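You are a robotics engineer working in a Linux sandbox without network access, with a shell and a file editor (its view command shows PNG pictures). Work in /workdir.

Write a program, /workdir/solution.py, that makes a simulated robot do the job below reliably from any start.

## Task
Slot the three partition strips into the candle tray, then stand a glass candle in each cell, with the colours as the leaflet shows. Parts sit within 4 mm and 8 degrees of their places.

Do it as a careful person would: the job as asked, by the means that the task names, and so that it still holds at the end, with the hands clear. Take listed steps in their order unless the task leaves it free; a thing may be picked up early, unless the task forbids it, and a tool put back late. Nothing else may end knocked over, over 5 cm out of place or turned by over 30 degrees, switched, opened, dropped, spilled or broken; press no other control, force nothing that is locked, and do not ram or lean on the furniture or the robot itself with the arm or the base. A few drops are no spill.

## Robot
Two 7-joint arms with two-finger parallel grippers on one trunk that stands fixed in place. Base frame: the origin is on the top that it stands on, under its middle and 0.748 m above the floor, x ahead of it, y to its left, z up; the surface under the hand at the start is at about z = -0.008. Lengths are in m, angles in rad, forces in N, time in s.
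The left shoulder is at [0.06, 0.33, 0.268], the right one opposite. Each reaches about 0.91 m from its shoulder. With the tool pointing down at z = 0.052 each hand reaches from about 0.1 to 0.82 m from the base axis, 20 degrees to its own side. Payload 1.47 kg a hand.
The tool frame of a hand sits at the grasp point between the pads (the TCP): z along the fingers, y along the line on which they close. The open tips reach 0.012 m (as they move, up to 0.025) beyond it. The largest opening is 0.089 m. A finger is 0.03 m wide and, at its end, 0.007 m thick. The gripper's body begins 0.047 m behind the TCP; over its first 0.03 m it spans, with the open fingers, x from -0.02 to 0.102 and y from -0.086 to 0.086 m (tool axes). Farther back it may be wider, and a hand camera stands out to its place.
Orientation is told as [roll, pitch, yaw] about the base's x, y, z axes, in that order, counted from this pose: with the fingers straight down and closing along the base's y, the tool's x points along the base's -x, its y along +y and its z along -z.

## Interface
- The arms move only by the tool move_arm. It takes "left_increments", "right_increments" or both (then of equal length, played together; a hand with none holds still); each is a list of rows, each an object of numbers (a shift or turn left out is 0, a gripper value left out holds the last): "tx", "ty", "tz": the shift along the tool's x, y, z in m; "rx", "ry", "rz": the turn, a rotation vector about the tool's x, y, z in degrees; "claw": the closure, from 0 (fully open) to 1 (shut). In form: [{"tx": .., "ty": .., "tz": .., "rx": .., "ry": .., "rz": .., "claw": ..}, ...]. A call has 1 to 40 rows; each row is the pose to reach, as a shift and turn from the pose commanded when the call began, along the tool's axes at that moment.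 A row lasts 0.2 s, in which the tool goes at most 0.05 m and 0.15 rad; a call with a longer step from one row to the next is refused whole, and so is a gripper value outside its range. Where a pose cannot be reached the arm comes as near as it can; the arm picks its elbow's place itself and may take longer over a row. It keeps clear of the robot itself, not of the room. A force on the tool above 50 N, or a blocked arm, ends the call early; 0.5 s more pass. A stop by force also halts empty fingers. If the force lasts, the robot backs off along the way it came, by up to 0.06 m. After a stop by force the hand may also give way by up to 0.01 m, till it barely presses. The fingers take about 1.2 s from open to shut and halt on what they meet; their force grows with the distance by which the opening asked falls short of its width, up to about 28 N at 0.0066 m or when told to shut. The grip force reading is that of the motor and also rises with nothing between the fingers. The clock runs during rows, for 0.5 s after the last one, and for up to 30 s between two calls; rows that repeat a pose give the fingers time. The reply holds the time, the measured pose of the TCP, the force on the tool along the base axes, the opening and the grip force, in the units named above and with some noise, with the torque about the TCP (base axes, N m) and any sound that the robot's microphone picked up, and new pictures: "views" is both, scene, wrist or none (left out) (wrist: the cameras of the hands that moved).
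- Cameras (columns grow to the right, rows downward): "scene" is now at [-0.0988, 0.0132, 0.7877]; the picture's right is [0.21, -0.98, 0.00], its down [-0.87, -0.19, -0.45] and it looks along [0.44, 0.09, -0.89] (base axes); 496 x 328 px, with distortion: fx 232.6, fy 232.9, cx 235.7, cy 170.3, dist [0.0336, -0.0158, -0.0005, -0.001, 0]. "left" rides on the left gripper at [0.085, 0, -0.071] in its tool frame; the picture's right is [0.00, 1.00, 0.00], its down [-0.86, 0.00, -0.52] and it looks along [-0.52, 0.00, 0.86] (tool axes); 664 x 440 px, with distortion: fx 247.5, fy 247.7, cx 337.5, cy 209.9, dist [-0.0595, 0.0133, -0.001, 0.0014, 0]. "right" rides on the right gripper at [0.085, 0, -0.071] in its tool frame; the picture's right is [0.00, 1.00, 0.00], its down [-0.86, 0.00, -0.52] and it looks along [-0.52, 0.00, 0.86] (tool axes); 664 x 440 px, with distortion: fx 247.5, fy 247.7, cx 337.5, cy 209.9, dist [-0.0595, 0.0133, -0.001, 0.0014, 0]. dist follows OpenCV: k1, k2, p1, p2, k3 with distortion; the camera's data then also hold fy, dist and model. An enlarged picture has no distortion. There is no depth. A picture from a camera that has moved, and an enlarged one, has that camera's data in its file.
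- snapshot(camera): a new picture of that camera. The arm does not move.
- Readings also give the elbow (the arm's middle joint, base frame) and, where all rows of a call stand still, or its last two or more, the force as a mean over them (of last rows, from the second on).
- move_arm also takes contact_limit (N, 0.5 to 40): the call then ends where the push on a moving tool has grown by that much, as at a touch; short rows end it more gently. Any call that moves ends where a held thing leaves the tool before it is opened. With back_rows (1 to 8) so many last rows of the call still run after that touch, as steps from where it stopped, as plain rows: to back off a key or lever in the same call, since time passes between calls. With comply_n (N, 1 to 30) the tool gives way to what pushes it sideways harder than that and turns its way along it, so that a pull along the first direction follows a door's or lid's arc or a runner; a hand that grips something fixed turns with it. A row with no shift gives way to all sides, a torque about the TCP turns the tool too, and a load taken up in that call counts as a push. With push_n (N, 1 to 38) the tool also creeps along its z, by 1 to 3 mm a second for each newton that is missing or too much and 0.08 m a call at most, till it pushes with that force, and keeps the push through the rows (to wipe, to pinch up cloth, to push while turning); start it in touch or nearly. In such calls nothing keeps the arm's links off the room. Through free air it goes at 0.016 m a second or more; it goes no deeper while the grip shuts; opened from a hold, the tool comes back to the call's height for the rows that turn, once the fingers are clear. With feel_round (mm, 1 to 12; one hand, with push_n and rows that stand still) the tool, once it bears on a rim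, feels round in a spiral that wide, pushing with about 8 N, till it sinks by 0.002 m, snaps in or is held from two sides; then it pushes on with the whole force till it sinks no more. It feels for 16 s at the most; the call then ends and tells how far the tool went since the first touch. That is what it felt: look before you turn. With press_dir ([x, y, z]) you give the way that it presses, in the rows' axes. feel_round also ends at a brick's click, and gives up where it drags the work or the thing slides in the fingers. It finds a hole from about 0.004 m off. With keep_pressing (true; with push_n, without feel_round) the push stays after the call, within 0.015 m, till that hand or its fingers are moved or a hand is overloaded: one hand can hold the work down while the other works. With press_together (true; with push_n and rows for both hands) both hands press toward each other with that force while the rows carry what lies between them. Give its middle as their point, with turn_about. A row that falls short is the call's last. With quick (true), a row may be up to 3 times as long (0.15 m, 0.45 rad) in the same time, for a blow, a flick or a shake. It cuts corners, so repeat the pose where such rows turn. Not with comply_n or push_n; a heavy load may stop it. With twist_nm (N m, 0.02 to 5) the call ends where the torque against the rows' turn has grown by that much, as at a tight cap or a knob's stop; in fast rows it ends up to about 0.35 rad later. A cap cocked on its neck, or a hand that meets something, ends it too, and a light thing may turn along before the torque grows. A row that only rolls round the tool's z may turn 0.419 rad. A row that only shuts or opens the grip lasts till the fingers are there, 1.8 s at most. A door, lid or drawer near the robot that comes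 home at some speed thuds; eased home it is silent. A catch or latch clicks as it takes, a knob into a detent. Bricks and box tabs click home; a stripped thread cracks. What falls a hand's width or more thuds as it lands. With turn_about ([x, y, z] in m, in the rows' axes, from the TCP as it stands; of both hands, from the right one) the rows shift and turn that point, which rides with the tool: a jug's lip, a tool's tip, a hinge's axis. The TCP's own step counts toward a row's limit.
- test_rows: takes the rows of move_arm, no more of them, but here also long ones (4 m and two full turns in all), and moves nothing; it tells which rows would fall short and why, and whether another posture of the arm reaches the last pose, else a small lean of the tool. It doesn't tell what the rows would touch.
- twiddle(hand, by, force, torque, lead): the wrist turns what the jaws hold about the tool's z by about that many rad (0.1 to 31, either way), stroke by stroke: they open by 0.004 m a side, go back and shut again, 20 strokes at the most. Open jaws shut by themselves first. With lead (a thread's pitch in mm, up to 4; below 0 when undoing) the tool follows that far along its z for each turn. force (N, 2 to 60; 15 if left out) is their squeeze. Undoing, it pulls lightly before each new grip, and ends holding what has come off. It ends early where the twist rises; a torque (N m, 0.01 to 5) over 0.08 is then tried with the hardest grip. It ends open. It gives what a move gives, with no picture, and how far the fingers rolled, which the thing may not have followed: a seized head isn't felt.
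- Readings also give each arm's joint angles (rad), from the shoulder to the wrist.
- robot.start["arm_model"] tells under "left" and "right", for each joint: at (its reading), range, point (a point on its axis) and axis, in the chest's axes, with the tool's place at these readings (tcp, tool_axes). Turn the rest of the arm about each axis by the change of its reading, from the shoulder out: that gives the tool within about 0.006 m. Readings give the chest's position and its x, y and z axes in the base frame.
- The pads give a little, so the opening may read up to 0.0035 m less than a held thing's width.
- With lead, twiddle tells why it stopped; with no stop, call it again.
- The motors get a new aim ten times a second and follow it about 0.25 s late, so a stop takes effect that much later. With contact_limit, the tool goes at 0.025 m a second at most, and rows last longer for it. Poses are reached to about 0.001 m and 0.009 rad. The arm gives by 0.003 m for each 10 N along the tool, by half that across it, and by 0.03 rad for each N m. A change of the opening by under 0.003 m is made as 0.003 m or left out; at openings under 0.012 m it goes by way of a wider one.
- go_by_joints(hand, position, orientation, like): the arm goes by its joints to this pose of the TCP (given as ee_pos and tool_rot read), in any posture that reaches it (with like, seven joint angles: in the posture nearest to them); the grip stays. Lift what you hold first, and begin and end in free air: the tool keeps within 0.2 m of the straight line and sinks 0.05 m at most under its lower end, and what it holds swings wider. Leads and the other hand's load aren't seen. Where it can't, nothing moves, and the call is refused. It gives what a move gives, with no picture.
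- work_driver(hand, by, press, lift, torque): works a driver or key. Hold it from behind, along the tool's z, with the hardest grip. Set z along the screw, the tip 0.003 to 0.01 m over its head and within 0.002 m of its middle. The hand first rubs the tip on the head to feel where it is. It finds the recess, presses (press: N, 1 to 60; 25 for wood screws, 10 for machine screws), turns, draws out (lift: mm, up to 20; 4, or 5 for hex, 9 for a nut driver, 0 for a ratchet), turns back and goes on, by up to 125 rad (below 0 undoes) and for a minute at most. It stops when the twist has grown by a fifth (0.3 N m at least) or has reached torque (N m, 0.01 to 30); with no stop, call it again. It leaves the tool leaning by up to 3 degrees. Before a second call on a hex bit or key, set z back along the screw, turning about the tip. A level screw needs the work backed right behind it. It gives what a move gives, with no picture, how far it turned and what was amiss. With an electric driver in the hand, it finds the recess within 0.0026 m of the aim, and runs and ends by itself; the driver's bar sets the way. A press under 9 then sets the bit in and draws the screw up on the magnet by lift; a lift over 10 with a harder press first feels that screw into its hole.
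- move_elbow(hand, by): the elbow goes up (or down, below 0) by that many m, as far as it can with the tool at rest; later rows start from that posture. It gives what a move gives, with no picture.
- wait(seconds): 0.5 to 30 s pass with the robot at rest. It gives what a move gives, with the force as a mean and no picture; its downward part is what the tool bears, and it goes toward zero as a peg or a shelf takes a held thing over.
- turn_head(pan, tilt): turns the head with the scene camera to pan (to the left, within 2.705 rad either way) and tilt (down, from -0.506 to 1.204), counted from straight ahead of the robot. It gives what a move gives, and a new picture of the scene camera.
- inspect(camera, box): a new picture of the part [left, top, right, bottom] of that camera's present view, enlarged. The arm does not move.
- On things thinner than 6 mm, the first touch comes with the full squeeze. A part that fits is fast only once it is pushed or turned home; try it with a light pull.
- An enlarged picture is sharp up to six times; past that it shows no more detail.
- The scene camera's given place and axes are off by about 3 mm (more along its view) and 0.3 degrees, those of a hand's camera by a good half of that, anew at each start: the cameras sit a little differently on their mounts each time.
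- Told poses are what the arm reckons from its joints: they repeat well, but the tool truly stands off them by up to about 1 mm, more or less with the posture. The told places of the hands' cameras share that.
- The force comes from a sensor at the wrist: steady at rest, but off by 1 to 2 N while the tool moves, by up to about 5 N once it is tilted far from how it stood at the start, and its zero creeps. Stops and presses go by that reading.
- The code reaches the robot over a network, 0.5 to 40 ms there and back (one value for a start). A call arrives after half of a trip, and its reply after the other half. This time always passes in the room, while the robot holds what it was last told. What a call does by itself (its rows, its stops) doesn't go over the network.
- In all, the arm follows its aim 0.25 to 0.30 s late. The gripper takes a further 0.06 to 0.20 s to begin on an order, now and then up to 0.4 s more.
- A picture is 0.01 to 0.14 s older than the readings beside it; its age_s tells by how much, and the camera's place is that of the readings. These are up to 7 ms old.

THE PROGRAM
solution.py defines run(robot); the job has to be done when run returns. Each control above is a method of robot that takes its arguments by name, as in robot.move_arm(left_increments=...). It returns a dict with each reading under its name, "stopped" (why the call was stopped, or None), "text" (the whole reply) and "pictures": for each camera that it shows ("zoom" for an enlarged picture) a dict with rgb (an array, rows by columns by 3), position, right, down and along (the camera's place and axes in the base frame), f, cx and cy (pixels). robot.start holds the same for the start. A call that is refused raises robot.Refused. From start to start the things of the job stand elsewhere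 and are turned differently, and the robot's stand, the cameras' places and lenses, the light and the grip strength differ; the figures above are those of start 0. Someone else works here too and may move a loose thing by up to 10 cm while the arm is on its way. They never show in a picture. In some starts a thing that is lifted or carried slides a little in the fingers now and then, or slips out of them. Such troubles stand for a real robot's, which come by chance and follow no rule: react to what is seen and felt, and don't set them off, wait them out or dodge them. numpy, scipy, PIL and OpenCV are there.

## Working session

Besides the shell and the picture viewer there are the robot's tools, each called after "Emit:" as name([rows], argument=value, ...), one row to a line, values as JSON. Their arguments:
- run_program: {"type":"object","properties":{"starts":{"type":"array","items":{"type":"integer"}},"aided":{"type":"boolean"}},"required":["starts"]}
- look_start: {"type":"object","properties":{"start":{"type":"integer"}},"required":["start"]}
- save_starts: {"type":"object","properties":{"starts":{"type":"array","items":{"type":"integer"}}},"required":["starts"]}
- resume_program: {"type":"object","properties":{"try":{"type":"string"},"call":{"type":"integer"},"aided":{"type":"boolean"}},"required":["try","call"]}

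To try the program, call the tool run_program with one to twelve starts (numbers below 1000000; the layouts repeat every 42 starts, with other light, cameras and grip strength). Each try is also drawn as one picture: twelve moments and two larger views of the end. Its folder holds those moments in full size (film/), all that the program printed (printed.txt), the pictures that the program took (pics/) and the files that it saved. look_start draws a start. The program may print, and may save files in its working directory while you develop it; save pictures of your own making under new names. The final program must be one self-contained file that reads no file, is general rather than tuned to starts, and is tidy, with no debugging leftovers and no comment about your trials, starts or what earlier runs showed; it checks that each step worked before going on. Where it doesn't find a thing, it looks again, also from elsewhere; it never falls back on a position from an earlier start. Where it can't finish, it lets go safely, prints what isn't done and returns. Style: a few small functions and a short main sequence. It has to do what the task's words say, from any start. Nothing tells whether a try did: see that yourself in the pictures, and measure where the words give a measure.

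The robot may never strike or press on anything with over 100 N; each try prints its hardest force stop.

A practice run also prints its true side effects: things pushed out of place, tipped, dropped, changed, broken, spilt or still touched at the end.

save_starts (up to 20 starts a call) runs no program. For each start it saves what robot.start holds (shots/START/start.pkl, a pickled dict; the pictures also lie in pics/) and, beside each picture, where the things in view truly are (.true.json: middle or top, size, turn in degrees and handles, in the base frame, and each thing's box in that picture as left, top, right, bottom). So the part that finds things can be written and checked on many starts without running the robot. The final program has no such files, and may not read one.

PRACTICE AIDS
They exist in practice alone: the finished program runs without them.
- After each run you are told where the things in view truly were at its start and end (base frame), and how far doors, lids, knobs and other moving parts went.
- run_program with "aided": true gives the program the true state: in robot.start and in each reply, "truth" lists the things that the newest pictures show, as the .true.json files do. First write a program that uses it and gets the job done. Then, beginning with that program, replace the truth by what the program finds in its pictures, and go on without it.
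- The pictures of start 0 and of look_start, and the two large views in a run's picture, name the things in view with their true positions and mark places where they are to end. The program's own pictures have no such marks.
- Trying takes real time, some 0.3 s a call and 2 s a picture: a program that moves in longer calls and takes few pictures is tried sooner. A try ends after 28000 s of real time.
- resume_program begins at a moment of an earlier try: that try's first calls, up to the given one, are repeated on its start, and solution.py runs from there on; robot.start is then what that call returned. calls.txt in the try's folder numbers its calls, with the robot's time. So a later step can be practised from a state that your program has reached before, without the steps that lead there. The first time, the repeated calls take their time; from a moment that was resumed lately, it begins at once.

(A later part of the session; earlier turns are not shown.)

```bash
cd /workdir; cat src/1_kin.py src/2_things.py src/3_vision.py
```

```text
"""Packs the candle tray: the long strip, the two short ones, then six candles."""
from copy import copy
from dataclasses import dataclass, replace
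from itertools import permutations, product

import cv2
import numpy as np
from scipy import ndimage, optimize
from scipy.spatial.transform import Rotation

# Shapes at scale 1, in m. The true scale is measured.
COLOURS, STRIPS = ("red", "yellow", "blue"), ("long", "short")
CANDLES = (*COLOURS, "fallen")
SIZE = {"tray": (0.1807, 0.1254, 0.0383), "rack": (0.203, 0.113, 0.020), "leaflet": (0.42, 0.193, 0.265),
        "long": (0.171, 0.003, 0.0462), "short": (0.1157, 0.003, 0.0462), "fallen": (0.0683, 0.0482, 0.0482),
        **{colour: (0.0482, 0.0482, 0.0683) for colour in COLOURS}}
NAMES = {kind: kind + " strip" * (kind in STRIPS) + " candle" * (kind in CANDLES) for kind in SIZE}
WALL, FLOOR, PITCH = 0.0089, 0.004, 0.0555
GROOVE_PITCH, GROOVE_FLOOR = 0.0403, 0.006
WAX_RADIUS, WAX_DEPTH, FOOT_BEVEL = 0.0213, 0.005, 0.004
PANEL_MIDDLE, PANEL_PITCH, LEAFLET_LEAN = (0.1257, -0.0646, -0.204), 0.04185, np.radians(60)
CELLS = np.array([(0, 0.5), (-1, 0.5), (1, 0.5), (0, -0.5), (-1, -0.5), (1, -0.5)])

# Mixes of red, green and blue in which each thing's top stands out.
TINT = {"tray": (2, -1, 0), "rack": (2, -1, -0.5), "long": (0, 0, 1), "short": (0, 0, 1),
        "red": (1.5, -1.3, 0), "yellow": (1, 0.2, -1), "blue": (-1.3, 0, 1.5)}

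# The robot's build.
SIDE = {"left": 1.0, "right": -1.0}
UPPER_ARM = np.array([0.0525, 0, 0.293])
FOREARM = np.array([-0.0775, 0, 0.3425])
WRIST = np.array([-0.076, 0, 0.2468])
JOINT_MIN = np.array([-3.054, -2.024, -3.054, -0.052, -3.054, -1.658, -3.054])
JOINT_MAX = np.array([3.054, 2.059, 3.054, 3.159, 3.054, 3.106, 3.054])
PARKED = np.array([2.0, 0.0, -2.6, 1.8, 0.0, 1.34, 0.0])
FINGER_EDGES = 0.001 * np.array([
    [(-14.3, 44.5, -23), (-14.3, 44.5, 7)], [(-11, 44.5, 10.5), (11, 44.5, 10.6)],
    [(15, 47, 10.6), (15, 50.5, 10.6)], [(15, 52.2, 9), (15, 52.25, -4)],
    [(7.8, 58.5, -4), (7.8, 58.6, -24)], [(6.2, 68, -35.53), (6.2, 76, -43.68)]])
DOWN = np.diag([-1.0, 1.0, -1.0])
UP = np.array([0.0, 0.0, 1.0])
OPEN, FINGER_TIP = 0.089, 0.024

# How the work is gone about.
HOVER, MIDLINE, ATTEMPTS, TOO_COSTLY = 0.11, 0.2, 12, 30
BITE = {"long": 0.02, "short": 0.015}
VIEWPOINTS = ((0.27, 0.02, 90), (0.33, 0.40, 90), (0.20, 0.62, 90), (0.24, 0.14, 0), (0.40, 0.20, 150))


class Setback(Exception):
    """A step did not work; the program looks again and retries."""


# ---------------------------------------------------------------- kinematics

def rz(angle):
    c, s, o = np.cos(angle), np.sin(angle), np.zeros(np.shape(angle))
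    return np.stack([c, -s, o, s, c, o, o, o, o + 1], -1).reshape(o.shape + (3, 3))


def ry(angle):
    c, s, o = np.cos(angle), np.sin(angle), np.zeros(np.shape(angle))
    return np.stack([c, o, s, o, o + 1, o, -s, o, c], -1).reshape(o.shape + (3, 3))


def wrap(angle, period=2 * np.pi):
    return (angle + period / 2) % period - period / 2


def norm(vectors):
    return np.linalg.norm(vectors, axis=-1)


def level(heading):
    """Axes of a tool that points down, its camera's side toward the heading."""
    return rz(heading + np.pi) @ DOWN


def other(hand):
    return "left" if hand == "right" else "right"


def shoulder(hand):
    return np.array([0.06, 0.33 * SIDE[hand], 0.268])


def link_frames(hand, q):
    """Origin and axes of links 2 to 6 and of the tool, for one or many postures."""
    turn = -SIDE[hand]
    r2 = rz(turn * q[..., 0]) @ ry(q[..., 1])
    r3 = r2 @ rz(turn * q[..., 2])
    r4 = r3 @ ry(q[..., 3])
    r5 = r4 @ rz(turn * q[..., 4])
    r6 = r5 @ ry(q[..., 5])
    elbow = shoulder(hand) + r3 @ UPPER_ARM
    wrist = elbow + r4 @ FOREARM
    tool = wrist + r6 @ WRIST, r6 @ rz(turn * q[..., 6] + np.pi)
    base = np.broadcast_to(shoulder(hand), elbow.shape)
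    return [(base, r2), (base, r3), (elbow, r4), (wrist, r5), (wrist, r6), tool]


def postures(hand, tcp, axes):
    """Elbow-up joint angles that reach a tool pose, sampled over the last joint."""
    turn, q7 = -SIDE[hand], np.linspace(-2.9, 2.9, 59)
    r6 = axes @ rz(-turn * q7 - np.pi)
    back = (shoulder(hand) - tcp) @ r6 + WRIST
    a, b = norm(UPPER_ARM), norm(FOREARM)
    bend = np.arctan2(UPPER_ARM[0], UPPER_ARM[2]) - np.arctan2(FOREARM[0], FOREARM[2])
    found = []
    with np.errstate(invalid="ignore"):
        q4 = np.arccos((norm(back) ** 2 - a * a - b * b) / (2 * a * b)) + bend
        back4 = -FOREARM - ry(-q4) @ UPPER_ARM
        for elbow, lean in product((1, -1), (1, -1)):
            q6 = elbow * np.arccos(back4[:, 2] / norm(back[:, ::2])) - np.arctan2(back[:, 0], back[:, 2])
            back5 = np.einsum("nij,nj->ni", ry(q6), back)
            q5 = np.arctan2(0, back4[:, 0]) - np.arctan2(back5[:, 1], back5[:, 0])
            r3 = r6 @ ry(-q6) @ rz(-q5) @ ry(-q4)
            q1 = np.arctan2(lean * r3[:, 1, 2], lean * r3[:, 0, 2])
            q3 = np.arctan2(lean * r3[:, 2, 1], -lean * r3[:, 2, 0])
            q2 = lean * np.arccos(r3[:, 2, 2])
            found.append(np.c_[turn * q1, q2, turn * q3, q4, wrap(turn * q5), wrap(q6), q7])
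    q = np.vstack(found)
    q = q[((q > JOINT_MIN + 0.04) & (q < JOINT_MAX - 0.04)).all(1)]
    return q[(abs(q[:, 1]) < 1.5) & (abs(q[:, 2]) < 1.6) & (abs(q[:, 4]) < 1.8) & (q[:, 3] > 0.7)]


def beads(*corners):
    """Spheres (x, y, z, radius) strung along a polyline."""
    corners = np.array(corners, float)
    return np.vstack([np.linspace(a, b, int(norm((b - a)[:3]) / a[3]) + 1, endpoint=False)
                      for a, b in zip(corners, corners[1:])] + [corners[-1:]])


LINK_SHAPES = [
    beads((0, 0.075, 0, 0.05), (0, 0.075, 0.13, 0.05)),
    beads((0, 0, 0.17, 0.05), (0.0525, 0, 0.293, 0.052)),
    beads((0, -0.07, 0, 0.05), (-0.0775, -0.06, 0.1, 0.046), (-0.0775, 0, 0.12, 0.046), (-0.0775, 0, 0.24, 0.042)),
    beads((0, -0.06, -0.07, 0.03), (0, -0.05, 0, 0.04)),
    beads((0, 0, 0, 0.04), (-0.076, 0, -0.01, 0.04), (-0.076, 0, 0.1, 0.04)),
]


def hand_shape(opening):
    """Spheres round the gripper, its camera and its knuckles, in the tool's axes."""
    half = np.vstack([beads((0, 0.02, -0.12, 0.038), (0, 0.02, -0.085, 0.038)),
                      beads((0.05, 0.008, -0.085, 0.024), (0.083, 0.008, -0.083, 0.024)),
                      beads((0, 0.048 + opening / 4, -0.06, 0.017), (0, opening / 2 + 0.006, -0.026, 0.015))])
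    return np.vstack([half, half * [1, -1, 1, 1]])


def arm_spheres(hand, q, tool_shape):
    """Centres (posture, sphere, xyz) and radii of the spheres that cover an arm."""
    shapes = [s * [1, -SIDE[hand], 1, 1] for s in LINK_SHAPES] + [tool_shape]
    centres = [origin[:, None] + s[:, :3] @ axes.transpose(0, 2, 1)
               for s, (origin, axes) in zip(shapes, link_frames(hand, q))]
    return np.concatenate(centres, 1), np.concatenate(shapes)[:, 3]


def rod_distance(points, a, b):
    a, way = np.array(a), np.subtract(b, a)
    return norm(points - a - np.clip((points - a) @ way / (way @ way), 0, 1)[..., None] * way)


def box_distance(points, top, yaw, size):
    beyond = abs((points - top + UP * size[2] / 2) @ rz(yaw)) - np.array(size) / 2
    return norm(np.maximum(beyond, 0)) + np.minimum(beyond.max(-1), 0)


def stand_distance(points):
    """Level distance to the feet of the mast and of the arms' columns."""
    return np.min([norm((points - stand)[:, :2]) for stand in (0 * UP, *map(shoulder, SIDE))], 0) - 0.06


def body_gap(hand, centres, radii):
    """Least gap of each posture to the head's mast, the parked arm and its own column."""
    own, far = shoulder(hand), shoulder(other(hand))
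    gap = np.min([rod_distance(centres, (0, 0, 0), (0, 0, 0.035)) - 0.05,
                  box_distance(centres, np.array([-0.02, 0, 0.1]), 0.0, (0.16, 0.045, 0.06)),
                  rod_distance(centres, (0, 0, 0.09), (-0.165, 0, 0.79)) - 0.02,
                  rod_distance(centres, far * [1, 1, 0], far + 0.32 * UP) - 0.07], 0) - radii
    skip = len(LINK_SHAPES[0])
    column = rod_distance(centres[:, skip:], own * [1, 1, 0], own) - 0.06 - radii[skip:]
    return np.minimum(gap.min(1), column.min(1))


# -------------------------------------------------------------------- things

@dataclass(eq=False)
class Thing:
    """Something on the table, placed by the middle of its top. An upright candle's kind is its colour."""
    kind: str
    top: np.ndarray
    yaw: float = 0.0
    scale: float = 1.0
    taken_by_ends: bool = False

    @property
    def size(self):
        return np.array(SIZE[self.kind]) * self.scale

    @property
    def width(self):
        return self.size[0 if self.taken_by_ends else 1]

    @property
    def foot(self):
        return self.top - UP * self.size[2]

    @property
    def turns(self):
        """The headings of a hand that can take it, in degrees from its yaw."""
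        return (90, 270) if self.taken_by_ends else range(0, 360, 180 if self.kind in (*STRIPS, "fallen") else 15)

    @property
    def approach_opening(self):
        return self.width + (0.02 if self.kind in COLOURS else 0.01)

    @property
    def release_opening(self):
        return self.width + (0.01 if self.kind in STRIPS else 0.005)

    def at(self, local):
        """Base-frame place of points given in the thing's own frame at scale 1."""
        return self.top + self.scale * np.asarray(local) @ rz(self.yaw).T

    def apart(self, thing):
        return norm((self.top - thing.top)[:2])

    def corners(self, share=1.0):
        """Points that span the thing, or a share of it from the top down."""
        length, width, height = SIZE[self.kind]
        ring = circle(width / 2) if self.kind in COLOURS else rectangle(length, width)[:, 0]
        return self.at(np.vstack([ring, ring - UP * height * share]))

    def distance(self, points):
        if self.kind in COLOURS:
            away = points - self.top
            beyond = np.stack([norm(away[..., :2]) - self.width / 2, away[..., 2]], -1)
            return norm(np.maximum(beyond, 0)) + np.minimum(beyond.max(-1), 0)
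        gap = box_distance(points, self.top, self.yaw, self.size)
        if self.kind == "leaflet":
            facing = rz(self.yaw) @ [0, -np.sin(LEAFLET_LEAN), np.cos(LEAFLET_LEAN)]
            gap = np.maximum(gap, (points - self.at(PANEL_MIDDLE)) @ facing)
        return gap


def circle(radius, count=36):
    return rz(np.arange(count) * 2 * np.pi / count)[..., 0] * radius


def rectangle(length, width):
    """Its four sides as pairs of ends, clockwise from above."""
    corners = np.array([(1, 1, 0), (1, -1, 0), (-1, -1, 0), (-1, 1, 0)]) * [length / 2, width / 2, 0]
    return np.stack([corners, np.roll(corners, -1, 0)], 1)


def panel_points(leaflet, cells):
    """Points of the leaflet's view from above, given in cell pitches from its middle."""
    spans = PANEL_PITCH * np.array([(1, 0, 0), (0, np.cos(LEAFLET_LEAN), np.sin(LEAFLET_LEAN))])
    return leaflet.at(PANEL_MIDDLE + cells @ spans)


@dataclass(frozen=True)
class Seat:
    """Where a part stands in the tray or the rack, counted in pitches from the middle."""
    kind: str
    holder: str
    x: float
    y: float
    turn: float = 0.0

    def __str__(self):
        return f"{NAMES[self.kind]} at ({self.x:g}, {self.y:g})"

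    def place(self, holder):
        pitch, floor = (PITCH, FLOOR) if self.holder == "tray" else (GROOVE_PITCH, GROOVE_FLOOR)
        top = holder.at([self.x * pitch, self.y * pitch, floor + SIZE[self.kind][2] - SIZE[self.holder][2]])
        return Thing(self.kind, top, holder.yaw + self.turn, holder.scale)


# -------------------------------------------------------------------- vision

class View:
    """A picture with its camera. The fix is how that sits off its told place: a shift and a turn."""

    def __init__(self, picture, fix=(0.0,) * 6):
        told = np.array([picture[axis] for axis in ("right", "down", "along")]).T
        self.rgb = picture["rgb"]
        self.place = picture["position"] + told @ fix[:3]
        self.axes = told @ Rotation.from_rotvec(fix[3:]).as_matrix()
        self.lens = np.array([(picture["f"], 0, picture["cx"]),
                              (0, picture.get("fy", picture["f"]), picture["cy"]), (0, 0, 1)])
        self.dist = np.array(picture.get("dist", np.zeros(5)), float)
        self.hidden = np.zeros(self.rgb.shape[:2], np.uint8)

    def project(self, points):
        x, y, z = np.moveaxis((points - self.place) @ self.axes, -1, 0)
        z = np.maximum(z, 0.4 * np.hypot(x, y))
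        x, y, (k1, k2, p1, p2, k3) = x / z, y / z, self.dist
        r2 = x * x + y * y
        gain = 1 + r2 * (k1 + r2 * (k2 + r2 * k3)) + 2 * (p1 * y + p2 * x)
        return np.stack([x * gain + p2 * r2, y * gain + p1 * r2], -1) @ self.lens[:2, :2] + self.lens[:2, 2]

    def area(self, polygon):
        return cv2.contourArea(np.float32(self.project(polygon)))

    def at_height(self, pixel, z):
        """The point at a height that a pixel shows, or a far one where it looks above that."""
        ray = self.axes @ [*cv2.undistortPoints(np.array([[pixel]], float), self.lens, self.dist)[0, 0], 1]
        return self.place + ray * (z - self.place[2]) / min(ray[2], -0.01)

    def without(self, bodies):
        """The same view with what these convex bodies cover left out."""
        view = copy(self)
        view.hidden = self.hidden.copy()
        for body in bodies:
            cv2.fillConvexPoly(view.hidden, cv2.convexHull(self.project(body).round().astype(np.int32)), 1)
        return view

    def shade(self, kind):
        """A grey picture in which such a thing's top is bright; nan where it is hidden."""
        if kind == "fallen":
            return np.max([self.shade(colour) for colour in COLOURS], 0)
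        return np.where(self.hidden, np.nan, self.rgb @ np.array(TINT[kind], np.float32))

    def colours(self, points):
        pixels = self.project(points)
        return np.stack([sample(self.rgb[..., band], pixels) for band in range(3)], -1)


def sample(image, pixels):
    """The image at these pixels; nan outside it."""
    return ndimage.map_coordinates(image, np.moveaxis(pixels[..., ::-1], -1, 0), np.float32, order=1, cval=np.nan)


def dots(sides, spacing):
    """Points along some sides, and each one's direction."""
    shares = [np.linspace(0, 1, int(norm(b - a) / spacing) + 9)[2:-2, None] for a, b in sides]
    return (np.vstack([a + share * (b - a) for (a, b), share in zip(sides, shares)]),
            np.vstack([(b - a) / norm(b - a) + 0 * share for (a, b), share in zip(sides, shares)]))


def silhouette(half, radius, eye):
    """Points and directions round a lying candle, as the eye sees it against the level of its axis."""
    rings = np.vstack([circle(r)[:, ::-1] + [x, 0, -radius]
                       for x, r in ((half, radius), (FOOT_BEVEL - half, radius), (-half, radius - FOOT_BEVEL))])
    shadow = eye + (rings - eye) * (eye[2] + radius) / (eye - rings)[:, 2:]
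    rays, normals = circle(1, 60), circle(1, 180)
    reach = (shadow @ normals.T).max(0) / np.maximum(rays @ normals.T, 1e-6)
    return rays * reach.min(1)[:, None] - radius * UP, np.cross(normals[reach.argmin(1)], UP)


def outline(thing, eye):
    """Points and directions of a thing's top edges and of the foot of sides that face the eye, bright on the right."""
    length, width, height = SIZE[thing.kind]
    if thing.kind in COLOURS:
        return np.vstack([circle(width / 2), circle(WAX_RADIUS)]), np.cross(np.vstack([circle(1), -circle(1)]), UP)
    if thing.kind in STRIPS:
        height -= SIZE["rack"][2] - GROOVE_FLOOR
    eye, outer = (eye - thing.top) @ rz(thing.yaw) / thing.scale, rectangle(length, width)
    if thing.kind == "fallen":
        return silhouette(length / 2, width / 2, eye)
    feet = [(a - UP * height, b - UP * height) for a, b in outer if np.cross(UP, b - a) @ (eye - a) > 0.008 * norm(b - a)]
    telling = {"tray": rectangle(length - 2 * WALL, width - 2 * WALL)[:, ::-1], "rack": []}.get(thing.kind, outer[::2])
    return dots([*outer, *feet, *telling, *telling], 0.008)


def find_edges(view, image, points, ways, reach):
    """The pixel of the best bright-to-dark step near each point (or nan), its direction and if it is in view."""
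    at = view.project(points)
    along = view.project(points + 0.001 * ways) - at
    across = along[:, ::-1] * [1, -1] / (norm(along)[:, None] + 1e-12)
    steps = np.arange(-reach - 1.5, reach + 1.6, 0.5)
    profile = np.mean([sample(image, (at + aside * along)[:, None] + steps[:, None] * across[:, None])
                       for aside in (-1, 0, 1)], 0)
    fall = -ndimage.gaussian_filter1d(profile, 2, order=1, mode="nearest", truncate=2)
    best = 3 + np.nan_to_num(fall * np.exp(-0.5 * (steps / reach) ** 2))[:, 3:-3].argmax(1)
    for _ in range(2):
        best += np.nan_to_num([fall[np.arange(len(at)), best + i] for i in (-1, 0, 1)]).argmax(0) - 1
    before, peak, after = (fall[np.arange(len(at)), best + i] for i in (-1, 0, 1))
    good = (peak > 1.2) & (peak >= before) & (peak > after)
    shift = steps[best] + 0.25 * (after - before) / np.where(good, 2 * peak - before - after, np.nan)
    return at + shift[:, None] * across, across, np.isfinite(profile).all(1)


def align(model, images, slack, reaches):
    """Parameters that lay a model's outlines on the images' edges, and which points match and are in view.

    The model gives a view, points and directions for each image; slack is how far each parameter may be off.
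    """
    guess = np.zeros(len(slack) + 1)

    def misses(x):
        pixels = np.vstack([view.project(points) for view, points, _ in model(x[:-1] * slack)])
        return np.nan_to_num(((pixels - edges) * across).sum(1) + 0.25 * x[-1], nan=100)

    for reach in reaches:
        edges, across, in_view = map(np.concatenate, zip(*[
            find_edges(view, image, *lines, reach) for (view, *lines), image in zip(model(guess[:-1] * slack), images)]))
        miss, step = misses(guess), 0 * guess
        slopes = np.array([misses(guess + nudge) - miss for nudge in np.eye(len(guess)) / 100]) * 100
        for spread in (reach, reach / 2, reach / 4, reach / 5, reach / 5):
            weighted = slopes / (1 + ((miss + step @ slopes) / spread) ** 2)
            step = -np.linalg.solve(weighted @ slopes.T + 0.3 * np.eye(len(guess)), weighted @ miss + 0.3 * guess)
        guess = guess + step
    return guess[:-1] * slack, abs(misses(guess)) < 0.7, in_view


@dataclass
class Sighting:
    """A thing as a view shows it. It agrees with the view if the score is above 0."""
    thing: Thing
    score: float
    pinned: bool

    def __bool__(self):
        return bool(self.pinned and self.score > 0.03)

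    def __lt__(self, rival):
        return self.score < rival.score


def fit(thing, view, rise=0.0, growth=0.0):
    """Lays a thing's outline on the edges near it; rise and growth tell how unsure its height and scale are."""
    points, ways = outline(thing, view.place)

    def moved(x):
        return replace(thing, top=thing.top + x[:3], yaw=thing.yaw + x[3], scale=thing.scale + x[4])

    slack = np.array([0.004, 0.004, rise, 0.0 if thing.kind in COLOURS else 0.04, growth])
    x, matched, in_view = align(lambda x: [(view, moved(x).at(points), ways @ rz(moved(x).yaw).T)],
                                [view.shade(thing.kind)], slack, (5, 4, 3, 2))
    if thing.kind in STRIPS:  # the light decides whether a side's top or its foot shows
        one_side = norm(points[:, None, :2] - points[:, :2]) < 1e-6
        matched, in_view = one_side @ matched, one_side @ in_view
    return Sighting(moved(x), matched.mean() - 0.6 * in_view.mean(),
                    np.linalg.eigvalsh(ways[matched, :2].T @ ways[matched, :2])[0] > 2.5)


def track(thing, view, rise=0.001, growth=0.0):
    """The best fit of a thing that may be some millimetres off its place."""
    best = fit(thing, view, rise, growth)
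    for shift in circle(0.005, 6) if best.score < 0.25 else []:
        trial = fit(replace(thing, top=thing.top + shift), view, rise, growth)
        if trial.score > best.score + 0.015:
            best = trial
    return best


def camera_fix(shots):
    """How a hand's camera sits off its told place, from pictures of the open fingers and their tool poses."""
    points, ways = dots(np.vstack([FINGER_EDGES, FINGER_EDGES[:, ::-1] * [1, -1, 1]])[:, ::-1], 0.006)
    return align(lambda fix: [(View(picture, fix), tcp + points @ axes.T, ways @ axes.T) for picture, tcp, axes in shots],
                 [picture["rgb"].mean(2) for picture, _, _ in shots],
                 np.array([0.0015, 0.0015, 0.003, 0.003, 0.003, 0.003]), (14, 8, 4, 2))[0]


def search(view, kind, z, scales):
    """The likeliest places for the tray or the rack in a view, given the height of its top."""
    cell, half = 0.004, 32
    ground = np.stack(np.broadcast_arrays(np.arange(-0.4, 0.8, cell), np.arange(-0.9, 0.9, cell)[:, None], z), -1)
    flat = np.log(sample(view.shade(kind), view.project(ground)).clip(0) + 20)
    slope = np.nan_to_num(np.dstack([cv2.Sobel(flat, -1, 1, 0), cv2.Sobel(flat, -1, 0, 1)]))
    slope /= norm(slope)[..., None] + 0.6
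    found = []
    for scale, yaw in product(scales, np.arange(48) * np.pi / 48):
        points, ways = np.array(outline(Thing(kind, 0 * UP), UP)) @ rz(yaw).T
        columns, rows = (scale * points[:, :2] / cell + half).round().astype(int).T
        pattern = np.zeros((2 * half + 1, 2 * half + 1, 2), np.float32)
        np.add.at(pattern, (rows, columns), np.cross(ways, UP)[:, :2])
        _, score, _, (column, row) = cv2.minMaxLoc(cv2.matchTemplate(slope, pattern, cv2.TM_CCORR))
        found.append((score, Thing(kind, ground[row + half, column + half], yaw, scale)))
    return [thing for _, thing in sorted(found, key=lambda entry: -entry[0])[:6]]


def pale_discs(view):
    """Column, row and area of the pale ellipses in a view."""
    pale = cv2.resize(cv2.GaussianBlur(view.rgb, (0, 0), 0.6).min(2), None, fx=2, fy=2, interpolation=cv2.INTER_CUBIC)
    discs = []
    for shade in range(40, 250, 10):
        for contour in cv2.findContours((pale > shade).astype(np.uint8), cv2.RETR_LIST, cv2.CHAIN_APPROX_NONE)[0]:
            area = -cv2.contourArea(contour, True)
            if area > 80:
                middle, (short, long), _ = cv2.fitEllipse(contour)
                middle = np.array(middle) / 2 - 0.25
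                if (short > 0.3 * long and abs(np.pi * short * long / 4 / area - 1) < 0.025
                        and all(norm(middle - disc[:2]) > short / 4 for disc in discs)):
                    discs.append(np.array([*middle, area / 4]))
    return np.array(discs).reshape(-1, 3)


def hues(rgb, white=np.ones(3)):
    """How much redder than green, and how much greener than blue, some colours are beside a white."""
    logs = np.log(rgb + 8) - np.log(white + 8)
    return logs[..., 0] - logs[..., 1], logs[..., 1] - logs[..., 2]


def colour_of(view, glass, wax):
    """The colour that points on a glass agree on, if they do."""
    warm, sunny = hues(view.colours(glass), np.median(view.colours(wax), axis=0))
    votes = np.mean([(warm > 0.3) & (warm > 0.4 * sunny), (sunny > 0.55) & (abs(warm) < 0.25 * sunny),
                     (warm < -0.2) & (sunny < -0.15)], 1)
    return COLOURS[votes.argmax()] if votes.max() > max(0.25, 0.7 * votes.sum()) else None


def glass_colour(candle, view):
    ring = circle(WAX_RADIUS + 0.0015)
    flank = ring[ring @ (view.place - candle.top) > 0.001] * 1.06 - 0.005 * UP
    return colour_of(view, candle.top + candle.scale * np.vstack([ring, flank]), candle.top + ring / 2)


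def find_candles(view, discs, table, scale):
    """The upright candles whose wax is among these discs."""
    candles = []
    for disc in discs:
        wax = view.at_height(disc[:2], table + (SIZE["red"][2] - WAX_DEPTH / 2) * scale)
        due = view.area(wax + circle(WAX_RADIUS * scale))
        candle = Thing("red", wax + UP * scale * WAX_DEPTH / 2, 0.0, scale)
        if 0.55 * due < disc[2] < 1.7 * due and (colour := glass_colour(candle, view)):
            candles.append(replace(candle, kind=colour))
    return candles


def glassy(rgb):
    """Which of some colours are a strong red, which a strong yellow and which a strong blue."""
    warm, sunny = hues(rgb)
    return np.array([warm > 0.5, (sunny > 1.0) & (warm < 0.25 * sunny), warm + 2 * sunny < -0.7])


def find_fallen(view, table, scale):
    """The candles that lie on their sides, where the view looks down steeply."""
    fallen, radius = [], scale * SIZE["fallen"][1] / 2
    for glass in np.uint8(glassy(cv2.GaussianBlur(np.float32(view.rgb), (0, 0), 0.6)) > view.hidden):
        _, _, measures, middles = cv2.connectedComponentsWithStats(glass)
        for area, pixel in zip(measures[1:, cv2.CC_STAT_AREA], middles[1:]):
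            middle = view.at_height(pixel, table + radius)
            if view.place[2] > 0.75 * norm(view.place - middle) and 0.9 < area / view.area(middle + circle(radius)) < 3:
                best = max(fit(Thing("fallen", middle + radius * UP, yaw, scale), view) for yaw in np.arange(12) * np.pi / 12)
                best = max(track(replace(best.thing, yaw=best.thing.yaw + turn), view) for turn in (0, np.pi))
                fallen.append(best.score > 0.15 and confirm(best.thing, view))
    return list(filter(None, fallen))


def back_colours(candle, view):
    """The colours of a lying candle's upper side, from end to end."""
    back = product(np.linspace(-0.026, 0.026, 9), np.linspace(-0.015, 0.015, 7), [-0.003])
    return view.colours(candle.at(list(back)))


def headed_to_wax(candle, view):
    """A lying candle with its yaw toward its wax: that end is paler than the glass and isn't bevelled."""
    length, width, _ = SIZE["fallen"]
    yaw = candle.yaw + np.pi * (((view.place - candle.top) @ rz(candle.yaw))[0] < 0)
    toward, away = (fit(replace(candle, yaw=yaw + turn), view) for turn in (0, np.pi))
    end = toward.thing.at(circle(width / 4)[:, ::-1] + [length / 2, 0, -width / 2])
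    if sample(view.hidden, view.project(end)).mean() < 0.3:
        glass, face = np.median(back_colours(candle, view), 0), np.median(view.colours(end), 0)
        hue = np.array(hues(glass))
        toward.score += 0.62 - hue @ hues(face * glass.max() / face.max()) / (hue @ hue)
    return max(toward, away).thing


def find_strips(view, rack, kind):
    """The strips of a kind that stand in the rack's grooves, the clearest first."""
    shifts = np.linspace(-0.7, 0.7, 13) if kind == "short" else (-0.2, 0, 0.2)
    grooves = [max(fit(Seat(kind, "rack", x, groove).place(rack), view) for x in shifts) for groove in (-1, 0, 1)]
    return [seen.thing for seen in sorted(grooves, reverse=True) if seen and seen.score > 0.15 and is_card(seen.thing, view)]


def is_card(strip, view):
    """Whether a strip's top shows as a pale ridge."""
    line = np.outer(np.linspace(-0.48, 0.48, 25), [SIZE[strip.kind][0], 0, 0])
    top, *sides = (view.colours(strip.at(line + [0, y, 0])) for y in (0, -0.004, 0.004))
    warm, sunny = hues(top)
    return np.mean((abs(warm) < 0.25) & (abs(sunny) < 0.35) & (top.min(1) > 1.5 * np.min(sides, (0, 2)))) > 0.6


def confirm(part, view):
    """The part as a close view shows it, or None if it isn't there."""
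    seen = track(part, view)
    if part.kind in STRIPS:
        looks_right = is_card(seen.thing, view)
    elif part.kind in COLOURS:
        looks_right = glass_colour(seen.thing, view) == part.kind
    else:
        looks_right = glassy(back_colours(seen.thing, view)).any(0).mean() > 0.7
    return seen.thing if seen and looks_right else None


def find_leaflet(view, discs, table):
    """The leaflet, placed by the six discs of its view from above, or None."""
    for first in discs:
        near = discs[np.argsort(norm(discs[:, :2] - first[:2]))[1:6], :2]
        for right, below in permutations(near - first[:2], 2):
            cell = right[0] * below[1] - right[1] * below[0]
            gaps = norm((first[:2] + (CELLS - CELLS[0]) @ [right, -below])[:, None] - discs[:, :2])
            if not (1.3 < cell / first[2] < 4.5 and gaps.min(1).max() < 0.3 * np.sqrt(cell)):
                continue
            pixels = discs[gaps.argmin(1), :2]
            flat = np.array([view.at_height(pixel, table + 0.06) for pixel in pixels])
            yaw = np.arctan2(*(CELLS[:, 0] @ flat)[1::-1])

            def placed(x):
                return Thing("leaflet", np.array([x[0], x[1], table + x[3] * SIZE["leaflet"][2]]), x[2], x[3])

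            best = optimize.least_squares(lambda x: (view.project(panel_points(placed(x), CELLS)) - pixels).ravel(),
                                          [*(flat.mean(0) - rz(yaw) @ PANEL_MIDDLE)[:2], yaw, 1.0], max_nfev=20)
            if best.fun.std() < 0.04 * np.sqrt(cell) and 0.8 < best.x[3] < 1.25:
                return placed(best.x)
    return None


def read_colours(view, leaflet):
    """The colour of the ring round each of the leaflet's six discs."""
    ring = circle((WAX_RADIUS + 0.0014) / PITCH)[:, :2]
    return [colour_of(view, panel_points(leaflet, cell + ring), panel_points(leaflet, cell + ring / 2)) for cell in CELLS]


def hand_bodies(tcp, axes, opening):
    """Convex bodies round the fingers, their knuckles and the gripper's body."""
    tip, inner = 0.025 - 0.0125 * (opening / OPEN) ** 3, opening / 2 - 0.001
    finger = [(x, inner + y, tip - z) for x in (-0.016, 0.016) for y, z in ((0, 0), (0.011, 0), (0.015, 0.04), (0, 0.04))]
    knuckle = [(x, y, z) for x in (-0.02, 0.02)
               for y, z in ((inner, tip - 0.034), (inner + 0.022, tip - 0.034), (0.07 + inner / 2, -0.06), (0, -0.07))]
    body = [(0.02, y, z) for y in (0, 0.06) for z in (-0.054, -0.09)]
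    return [tcp + np.array(shape) * [1, side, 1] @ axes.T for shape in (finger, knuckle, body) for side in (1, -1)]
```

```bash
cd /workdir; cat src/4_scene.py src/5_plan.py src/6_motion.py
```

```text
# --------------------------------------------------------------------- scene

class Scene:
    """What is known of the table and the things on it."""

    def __init__(self):
        self.table, self.scale, self.sized, self.spread = -0.005, 1.0, False, 0.37
        self.tray = self.rack = self.leaflet = self.colours = None
        self.loose, self.tried, self.packed, self.refused = [], [], [], []

    def things(self):
        return [t for t in (self.tray, self.rack, self.leaflet, *self.loose) if t] + [seat.place(self.tray) for seat in self.packed]

    def parts(self, *kinds):
        return [part for part in self.loose if part.kind in kinds]

    def bulk_distance(self, points):
        """Distance to the leaflet, and to the cartons and walls that may stand beyond the parts, ahead or behind."""
        out = abs(points[..., 0] - MIDLINE)
        outskirts = np.maximum(self.spread - out, np.minimum(points[..., 2] - 0.15, 0.5 - out))
        return np.minimum(outskirts, self.leaflet.distance(points) if self.leaflet else 1.0)

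    def was_refused(self, hand, tcp, axes):
        return any(hand == by and norm((tcp - at)[:2]) < 0.015
                   and abs(axes - turned).max() < 0.4 and abs(axes - turned)[2, 0] < 0.1
                   for by, at, turned in self.refused)

    def standing(self, thing):
        """The thing at the measured scale, standing on the table or, if a strip, in the rack."""
        height = SIZE[thing.kind][2] + GROOVE_FLOOR * (thing.kind in STRIPS)
        return replace(thing, top=np.r_[thing.top[:2], self.table + height * self.scale], scale=self.scale)

    def resize(self, table, scale):
        self.table, self.scale, self.sized = table, scale, True
        self.tray, self.rack, *self.loose = (t and self.standing(t) for t in (self.tray, self.rack, *self.loose))

    def bare(self, view, thing):
        """The view without the candles that hide part of the tray or the rack."""
        if thing.kind not in ("tray", "rack"):
            return view
        contents = [seat.place(thing if thing.kind == "tray" else self.tray) for seat in self.packed]
        return view.without(t.corners(0.5) for t in self.loose + contents if t.kind in COLOURS)

    def locate(self, kind, view):
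        """Looks for the tray or the rack in a view; notes and gives it if it is there."""
        known, beside = (self.tray, self.rack) if kind == "tray" else (self.rack, self.tray)
        view = view.without([beside.corners(0.5)] if beside else [])
        scales, growth = ((self.scale,), 0.0) if self.sized else ((0.93, 1.0, 1.07), 0.05)
        guesses = search(view, kind, self.table + SIZE[kind][2] * self.scale, scales)
        if known:
            guesses = [known] + [replace(guess, yaw=known.yaw + wrap(guess.yaw - known.yaw, np.pi))
                                 for guess in guesses if guess.apart(known) < 0.2]
        sightings = [fit(guess, self.bare(view, guess), 0.001, growth) for guess in guesses]
        sightings[0].score += 0.04 * bool(known)
        best = max(sightings)
        if not best or best.score < (0.05 if known else 0.13) or abs(best.thing.top[0] - MIDLINE) > self.spread:
            return None
        self.scale = best.thing.scale
        setattr(self, kind, self.standing(best.thing))
        return getattr(self, kind)

    def forget(self, part):
        self.loose = [old for old in self.loose if old.apart(part) > 0.025]

    def lacking(self, part):
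        scene = copy(self)
        scene.forget(part)
        return scene

    def note(self, found):
        for part in found:
            self.forget(part)
            self.loose.append(self.standing(replace(part, taken_by_ends=False)))
            self.spread = max(self.spread, abs(part.top[0] - MIDLINE) + (0.025 if part.kind == "fallen" else 0.08))

    def note_candles(self, view, discs):
        """Notes the candles that are neither in the tray nor printed on the leaflet."""
        def is_loose(candle):
            sight = np.linspace(view.place, candle.foot, 80)
            return not (self.tray and self.tray.distance(sight[-1]) < 0.005
                        or self.leaflet and self.leaflet.distance(sight).min() < 0.01)

        fallen = find_fallen(view, self.table, self.scale)
        discs = discs[sample(view.without(t.corners() for t in fallen).hidden - view.hidden, discs[:, :2]) == 0]
        self.note(filter(is_loose, fallen + find_candles(view, discs, self.table, self.scale)))

    def take_in(self, view):
        """Notes all that a view shows, and gives the leaflet if it is in it."""
        discs = pale_discs(view)
        leaflet = find_leaflet(view, discs, self.table)
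        self.leaflet = leaflet or self.leaflet
        self.locate("tray", view)
        self.note_candles(view, discs)
        if self.sized and not self.rack:
            self.locate("rack", view)
        return leaflet

    def refresh(self, thing, view):
        """Brings the tray or a loose part up to date from a close view; gives None if it isn't there."""
        if thing.kind == "tray":
            return self.locate("tray", view)
        self.forget(thing)
        self.note_candles(view, pale_discs(view))
        top = next((part.top for part in self.parts(thing.kind) if part.apart(thing) < 0.025), thing.top)
        seen = confirm(replace(thing, top=top), view)
        self.note([seen] if seen else [])
        return seen and self.standing(seen)


# ------------------------------------------------------------------ planning

@dataclass
class Grip:
    """A way to hold a part: where its top's middle is from the TCP, in level tool axes."""
    hand: str
    tilt: float
    offset: np.ndarray
    only_turns: tuple = ()

    def pose(self, top, heading):
        return top - level(heading) @ self.offset, level(heading) @ ry(self.tilt)

    def held(self, part, tcp, axes):
        return replace(part, top=tcp + axes @ ry(-self.tilt) @ self.offset, yaw=np.arctan2(axes[1, 0], axes[0, 0]))


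def middle_grip(candle, hand, tilt):
    return Grip(hand, tilt, ry(tilt) @ UP * 0.012 - UP * candle.size[2] / 2)


def grips_for(part, hand, tilt):
    """Ways to hold a part. An upright candle is held by its rim and a little aside, to clear its neighbours."""
    if part.kind in COLOURS:
        return [Grip(hand, tilt, ry(tilt) @ UP * 0.015 - [x, 0, 0.0075 * part.scale]) for x in (-0.005, 0.005)]
    if part.kind in STRIPS:
        return [Grip(hand, tilt, ry(tilt) @ UP * FINGER_TIP - UP * (BITE[part.kind] - 0.005 * abs(tilt)))]
    return [Grip(hand, tilt, middle_grip(part, hand, tilt).offset + [x, 0, 0], (turn,))
            for x in ([0] if part.taken_by_ends else [0, -0.015, 0.015]) for turn in part.turns]


def cheapest(options):
    return min(options, key=lambda option: option[0])


def penalty(gap, wanted):
    return np.maximum(1 - gap / wanted, 0) ** 2


def crowding(hand, q, tool_shape):
    """Cost of each posture for coming near the robot's own body."""
    gap = body_gap(hand, *arm_spheres(hand, q, tool_shape))
    return 4 * penalty(gap, 0.03) + TOO_COSTLY * (gap < -0.005)


def clutter(scene, hand, q, tool_shape):
    """Cost of each posture for coming near the things round the robot; the arm keeps farther off than the hand."""
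    centres, radii = arm_spheres(hand, q, tool_shape)
    radii[:-len(tool_shape)] += 0.012
    to_things = (np.min([centres[..., 2] - scene.table] + [t.distance(centres) for t in scene.things()], 0) - radii).min(1)
    to_bulk = (scene.bulk_distance(centres) - radii).min(1)
    gap = np.minimum(to_things, to_bulk - 0.01)
    return 4 * penalty(gap, 0.012) + penalty(to_bulk, 0.04) + TOO_COSTLY * (gap < 0)


def best_posture(scene, hand, tcp, axes, opening=OPEN):
    """Cost and joint angles of the posture that the arm takes to for a tool pose."""
    q, shape = postures(hand, tcp, axes), hand_shape(opening)
    if not len(q):
        return np.inf, None
    elbow_lean = link_frames(hand, q)[2][1][:, 2, 1]
    cost = (crowding(hand, q, shape) + 3 * elbow_lean ** 2 + 0.3 * q[:, 2] ** 2
            + 0.5 * penalty(np.minimum(q - JOINT_MIN, JOINT_MAX - q), 0.4).sum(1)
            + 0.3 * penalty(q[:, 3] - 0.7, 1.5) + 5 * penalty(JOINT_MAX[3] - q[:, 3], 0.15) + 0.01 * q[:, 6] ** 2)
    easiest = q[cost.argmin()]
    return cost.min() + clutter(scene, hand, easiest[None], shape)[0], easiest


def finger_gap(scene, spot, tcp, axes, opening):
    """Least gap of the fingers to the things beside a spot and to the robot's feet."""
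    corners = ((0.015, 0, 0.022), (0.015, 0.007, 0.022), (0.015, 0.007, 0.01), (0.015, 0.007, -0.01),
               (0.008, 0.013, 0.014), (0, 0.013, 0.014), (0, 0.013, -0.01))
    fingers = np.array([tcp + axes @ (i * x, j * (opening / 2 + y), z)
                        for i, j, (x, y, z) in product((1, -1), (1, -1), corners)])
    beside = [t for t in scene.things() if t.kind not in STRIPS and t.distance(spot.foot) > 0.002]
    return np.min([stand_distance(fingers)] + [t.distance(fingers) for t in beside])


def best_heading(scene, grip, spot, opening):
    """Cost and heading of the best way to hold a part at a spot."""
    ranked, scene = [], scene.lacking(spot)
    for heading in spot.yaw + np.radians(grip.only_turns or spot.turns):
        tcp, axes = grip.pose(spot.top, heading)
        gap = finger_gap(scene, spot, tcp, axes, opening)
        if gap > 0.002 and not scene.was_refused(grip.hand, tcp, axes) and len(postures(grip.hand, tcp + HOVER * UP, axes)):
            cost = best_posture(scene, grip.hand, tcp, axes, opening)[0] + 3 * penalty(gap, 0.012)
            ranked.append((cost, heading))
    return min(ranked, default=(np.inf, 0.0))


def plan_transfer(scene, part, place):
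    """Cost and grip with which one hand best takes a part to a place."""
    best = TOO_COSTLY, None
    for tilt in (0.0, 0.25, -0.25, 0.5, 0.7, 1.0):
        if best[0] < 3 * abs(tilt):
            break
        for grip in (g for hand in SIDE for g in grips_for(part, hand, tilt)):
            cost = 3 * abs(tilt) + best_heading(scene, grip, part, part.approach_opening)[0]
            if cost < best[0]:
                cost += best_heading(scene.lacking(part), grip, place, part.release_opening)[0]
                best = cheapest([best, (cost, grip)])
    return best


def plan_righting(scene, candle):
    """Cost of taking a fallen candle, leaning over its wax, and standing it up; the grips before and after; its spot."""
    spot, best = free_spot(scene, scene.standing(Thing(COLOURS[0], candle.top))), (TOO_COSTLY, None, None)
    for lean, hand, way in product((0.8, 0.55, 0.3, 1.0, 1.25), SIDE, (1, -1)):
        before = replace(middle_grip(candle, hand, way * lean), only_turns=(90 + 90 * way,))
        after = middle_grip(spot, hand, way * (lean - np.pi / 2))
        cost = best_heading(scene, before, candle, candle.approach_opening)[0]
        if cost < best[0] - 0.5:
            cost += best_heading(scene.lacking(candle), after, spot, spot.release_opening)[0]
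            best = cheapest([best, (cost, before, after)])
    return *best, spot


def plan_room(scene, part):
    """A grip, a candle and a free spot for it, so as to get at a part; a fallen one is turned for standing up."""
    candles = scene.parts(*CANDLES) + [replace(candle, taken_by_ends=True) for candle in scene.parts("fallen")]
    for candle in sorted((candle for candle in candles if candle.apart(part) < 0.09), key=part.apart):
        spots = [free_spot(scene, candle, room) for room in (0.08, 0.12)]
        if candle.kind == "fallen":
            spots = [replace(spot, yaw=yaw) for spot in spots for yaw in np.arange(5) * 0.4 * np.pi]
            spots.sort(key=lambda spot: plan_righting(scene.lacking(candle), spot)[0] + 30 * spot.apart(candle))
        for spot in spots[:4]:
            if grip := plan_transfer(scene, candle, spot)[1]:
                return grip, candle, spot
    return None


def free_spot(scene, candle, wanted=0.08):
    """The candle at a place near by with about that much room round it."""
    feet = candle.foot + np.vstack([circle(radius) for radius in np.arange(0.01, 2.5 * wanted, 0.02)])
    room = np.min([t.distance(feet) for t in scene.lacking(candle).things()]
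                  + [stand_distance(feet) - 0.06, scene.bulk_distance(feet) - 0.03, feet[:, 0] - 0.05], 0)
    return scene.standing(replace(candle, top=feet[np.argmin(norm(feet - candle.foot) - 5 * np.minimum(room, wanted))]))


def route(scene, hand, start, goal, tool_shape):
    """Postures that lead to the goal in short hops, drawing the arm in and up if need be."""
    def drawn_in(q, bend):
        return np.array([min(q[0] + q[2], 1.35), bend[0], 0, bend[1], 0, np.pi - sum(bend), q[6]])

    def spaced(corners, step):
        pace = np.array([1, 1, 1, 1, 0.7, 0.7, 0.5])
        return np.vstack([np.linspace(a, b, int(max(*abs(b - a) * pace, abs((b - a)[[0, 2]].sum())) / step) + 2)[1:]
                          for a, b in zip(corners, corners[1:])])

    def cost(way):
        q = spaced(way, 0.06)
        return max(crowding(hand, q, tool_shape) + clutter(scene, hand, q, tool_shape)) + 0.1 * len(way)

    ways = [[start, goal]]
    for bend in ((-0.4, 2.52), (-0.6, 2.25)):
        ways += [[start, drawn_in((start + goal) / 2, bend), goal],
                 [start, drawn_in(start, bend), drawn_in(goal, bend), goal]]
    return spaced(min(ways, key=cost), 0.7)


# -------------------------------------------------------------------- motion

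class Arms:
    """The robot's controls, spoken to in poses of the base frame."""

    def __init__(self, robot):
        self.robot, self.now = robot, robot.start
        self.aim = {hand: self.pose(hand) for hand in SIDE}

    def pose(self, hand):
        turn = Rotation.from_euler("xyz", self.now[hand + "_tool_rot"])
        return np.array(self.now[hand + "_ee_pos"]), turn.as_matrix() @ DOWN

    def joints(self, hand):
        return np.array(self.now[hand + "_joint angles"])

    def opening(self, hand):
        return self.now[hand + "_gripper_width"]

    def load(self, hand):
        return np.array([self.now[hand + "_contact_force"], self.now[hand + "_moment"]])

    def arrived(self, hand, reply, tcp, axes):
        """Takes in a move's reply and tells whether the hand got to its aim."""
        self.now = reply
        at, turned = self.pose(hand)
        there = not reply["stopped"] and norm(at - tcp) < 0.003 and abs(turned - axes).max() < 0.025
        self.aim[hand] = (tcp, axes) if there else (at, turned)
        return there

    def rows(self, hand, tcp, axes, step):
        start, start_axes = self.aim[hand]
        shift = (tcp - start) @ start_axes
        turn = Rotation.from_matrix(start_axes.T @ axes).as_rotvec(degrees=True)
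        count = min(39, int(max(norm(shift) / step, norm(turn) / 7)) + 1)
        return [dict(zip(("tx", "ty", "tz", "rx", "ry", "rz"), (np.r_[shift, turn] * part).tolist()))
                for part in [*np.arange(1, count + 1) / count, 1.0]]

    def can_reach(self, hand, tcp, axes):
        reply = self.robot.test_rows(**{hand + "_increments": self.rows(hand, tcp, axes, 0.02)})
        return "fall short" not in reply["text"]

    def line(self, hand, tcp, axes, step=0.025, **options):
        """Moves the tool in a straight line."""
        reply = self.robot.move_arm(**{hand + "_increments": self.rows(hand, tcp, axes, step)}, **options)
        return self.arrived(hand, reply, tcp, axes)

    def shift(self, hand, by, **options):
        return self.line(hand, self.aim[hand][0] + by, self.aim[hand][1], **options)

    def jaws(self, hand, opening):
        row = {"claw": float(np.clip(1 - opening / OPEN, 0, 1))}
        self.now = self.robot.move_arm(**{hand + "_increments": [row]})
        return self.opening(hand)

    def hop(self, hand, q, pose=None, splits=2):
        """Moves by the joints to a posture near by, in halves if that is refused."""
        tcp, axes = pose or link_frames(hand, q)[-1]
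        angles = Rotation.from_matrix(axes @ DOWN).as_euler("xyz")
        try:
            reply = self.robot.go_by_joints(hand=hand, position=tcp.tolist(),
                                            orientation=angles.tolist(), like=q.tolist())
        except self.robot.Refused:
            return (splits > 0 and self.hop(hand, (self.joints(hand) + q) / 2, None, splits - 1)
                    and self.hop(hand, q, pose, splits - 1))
        return self.arrived(hand, reply, tcp, axes)
```

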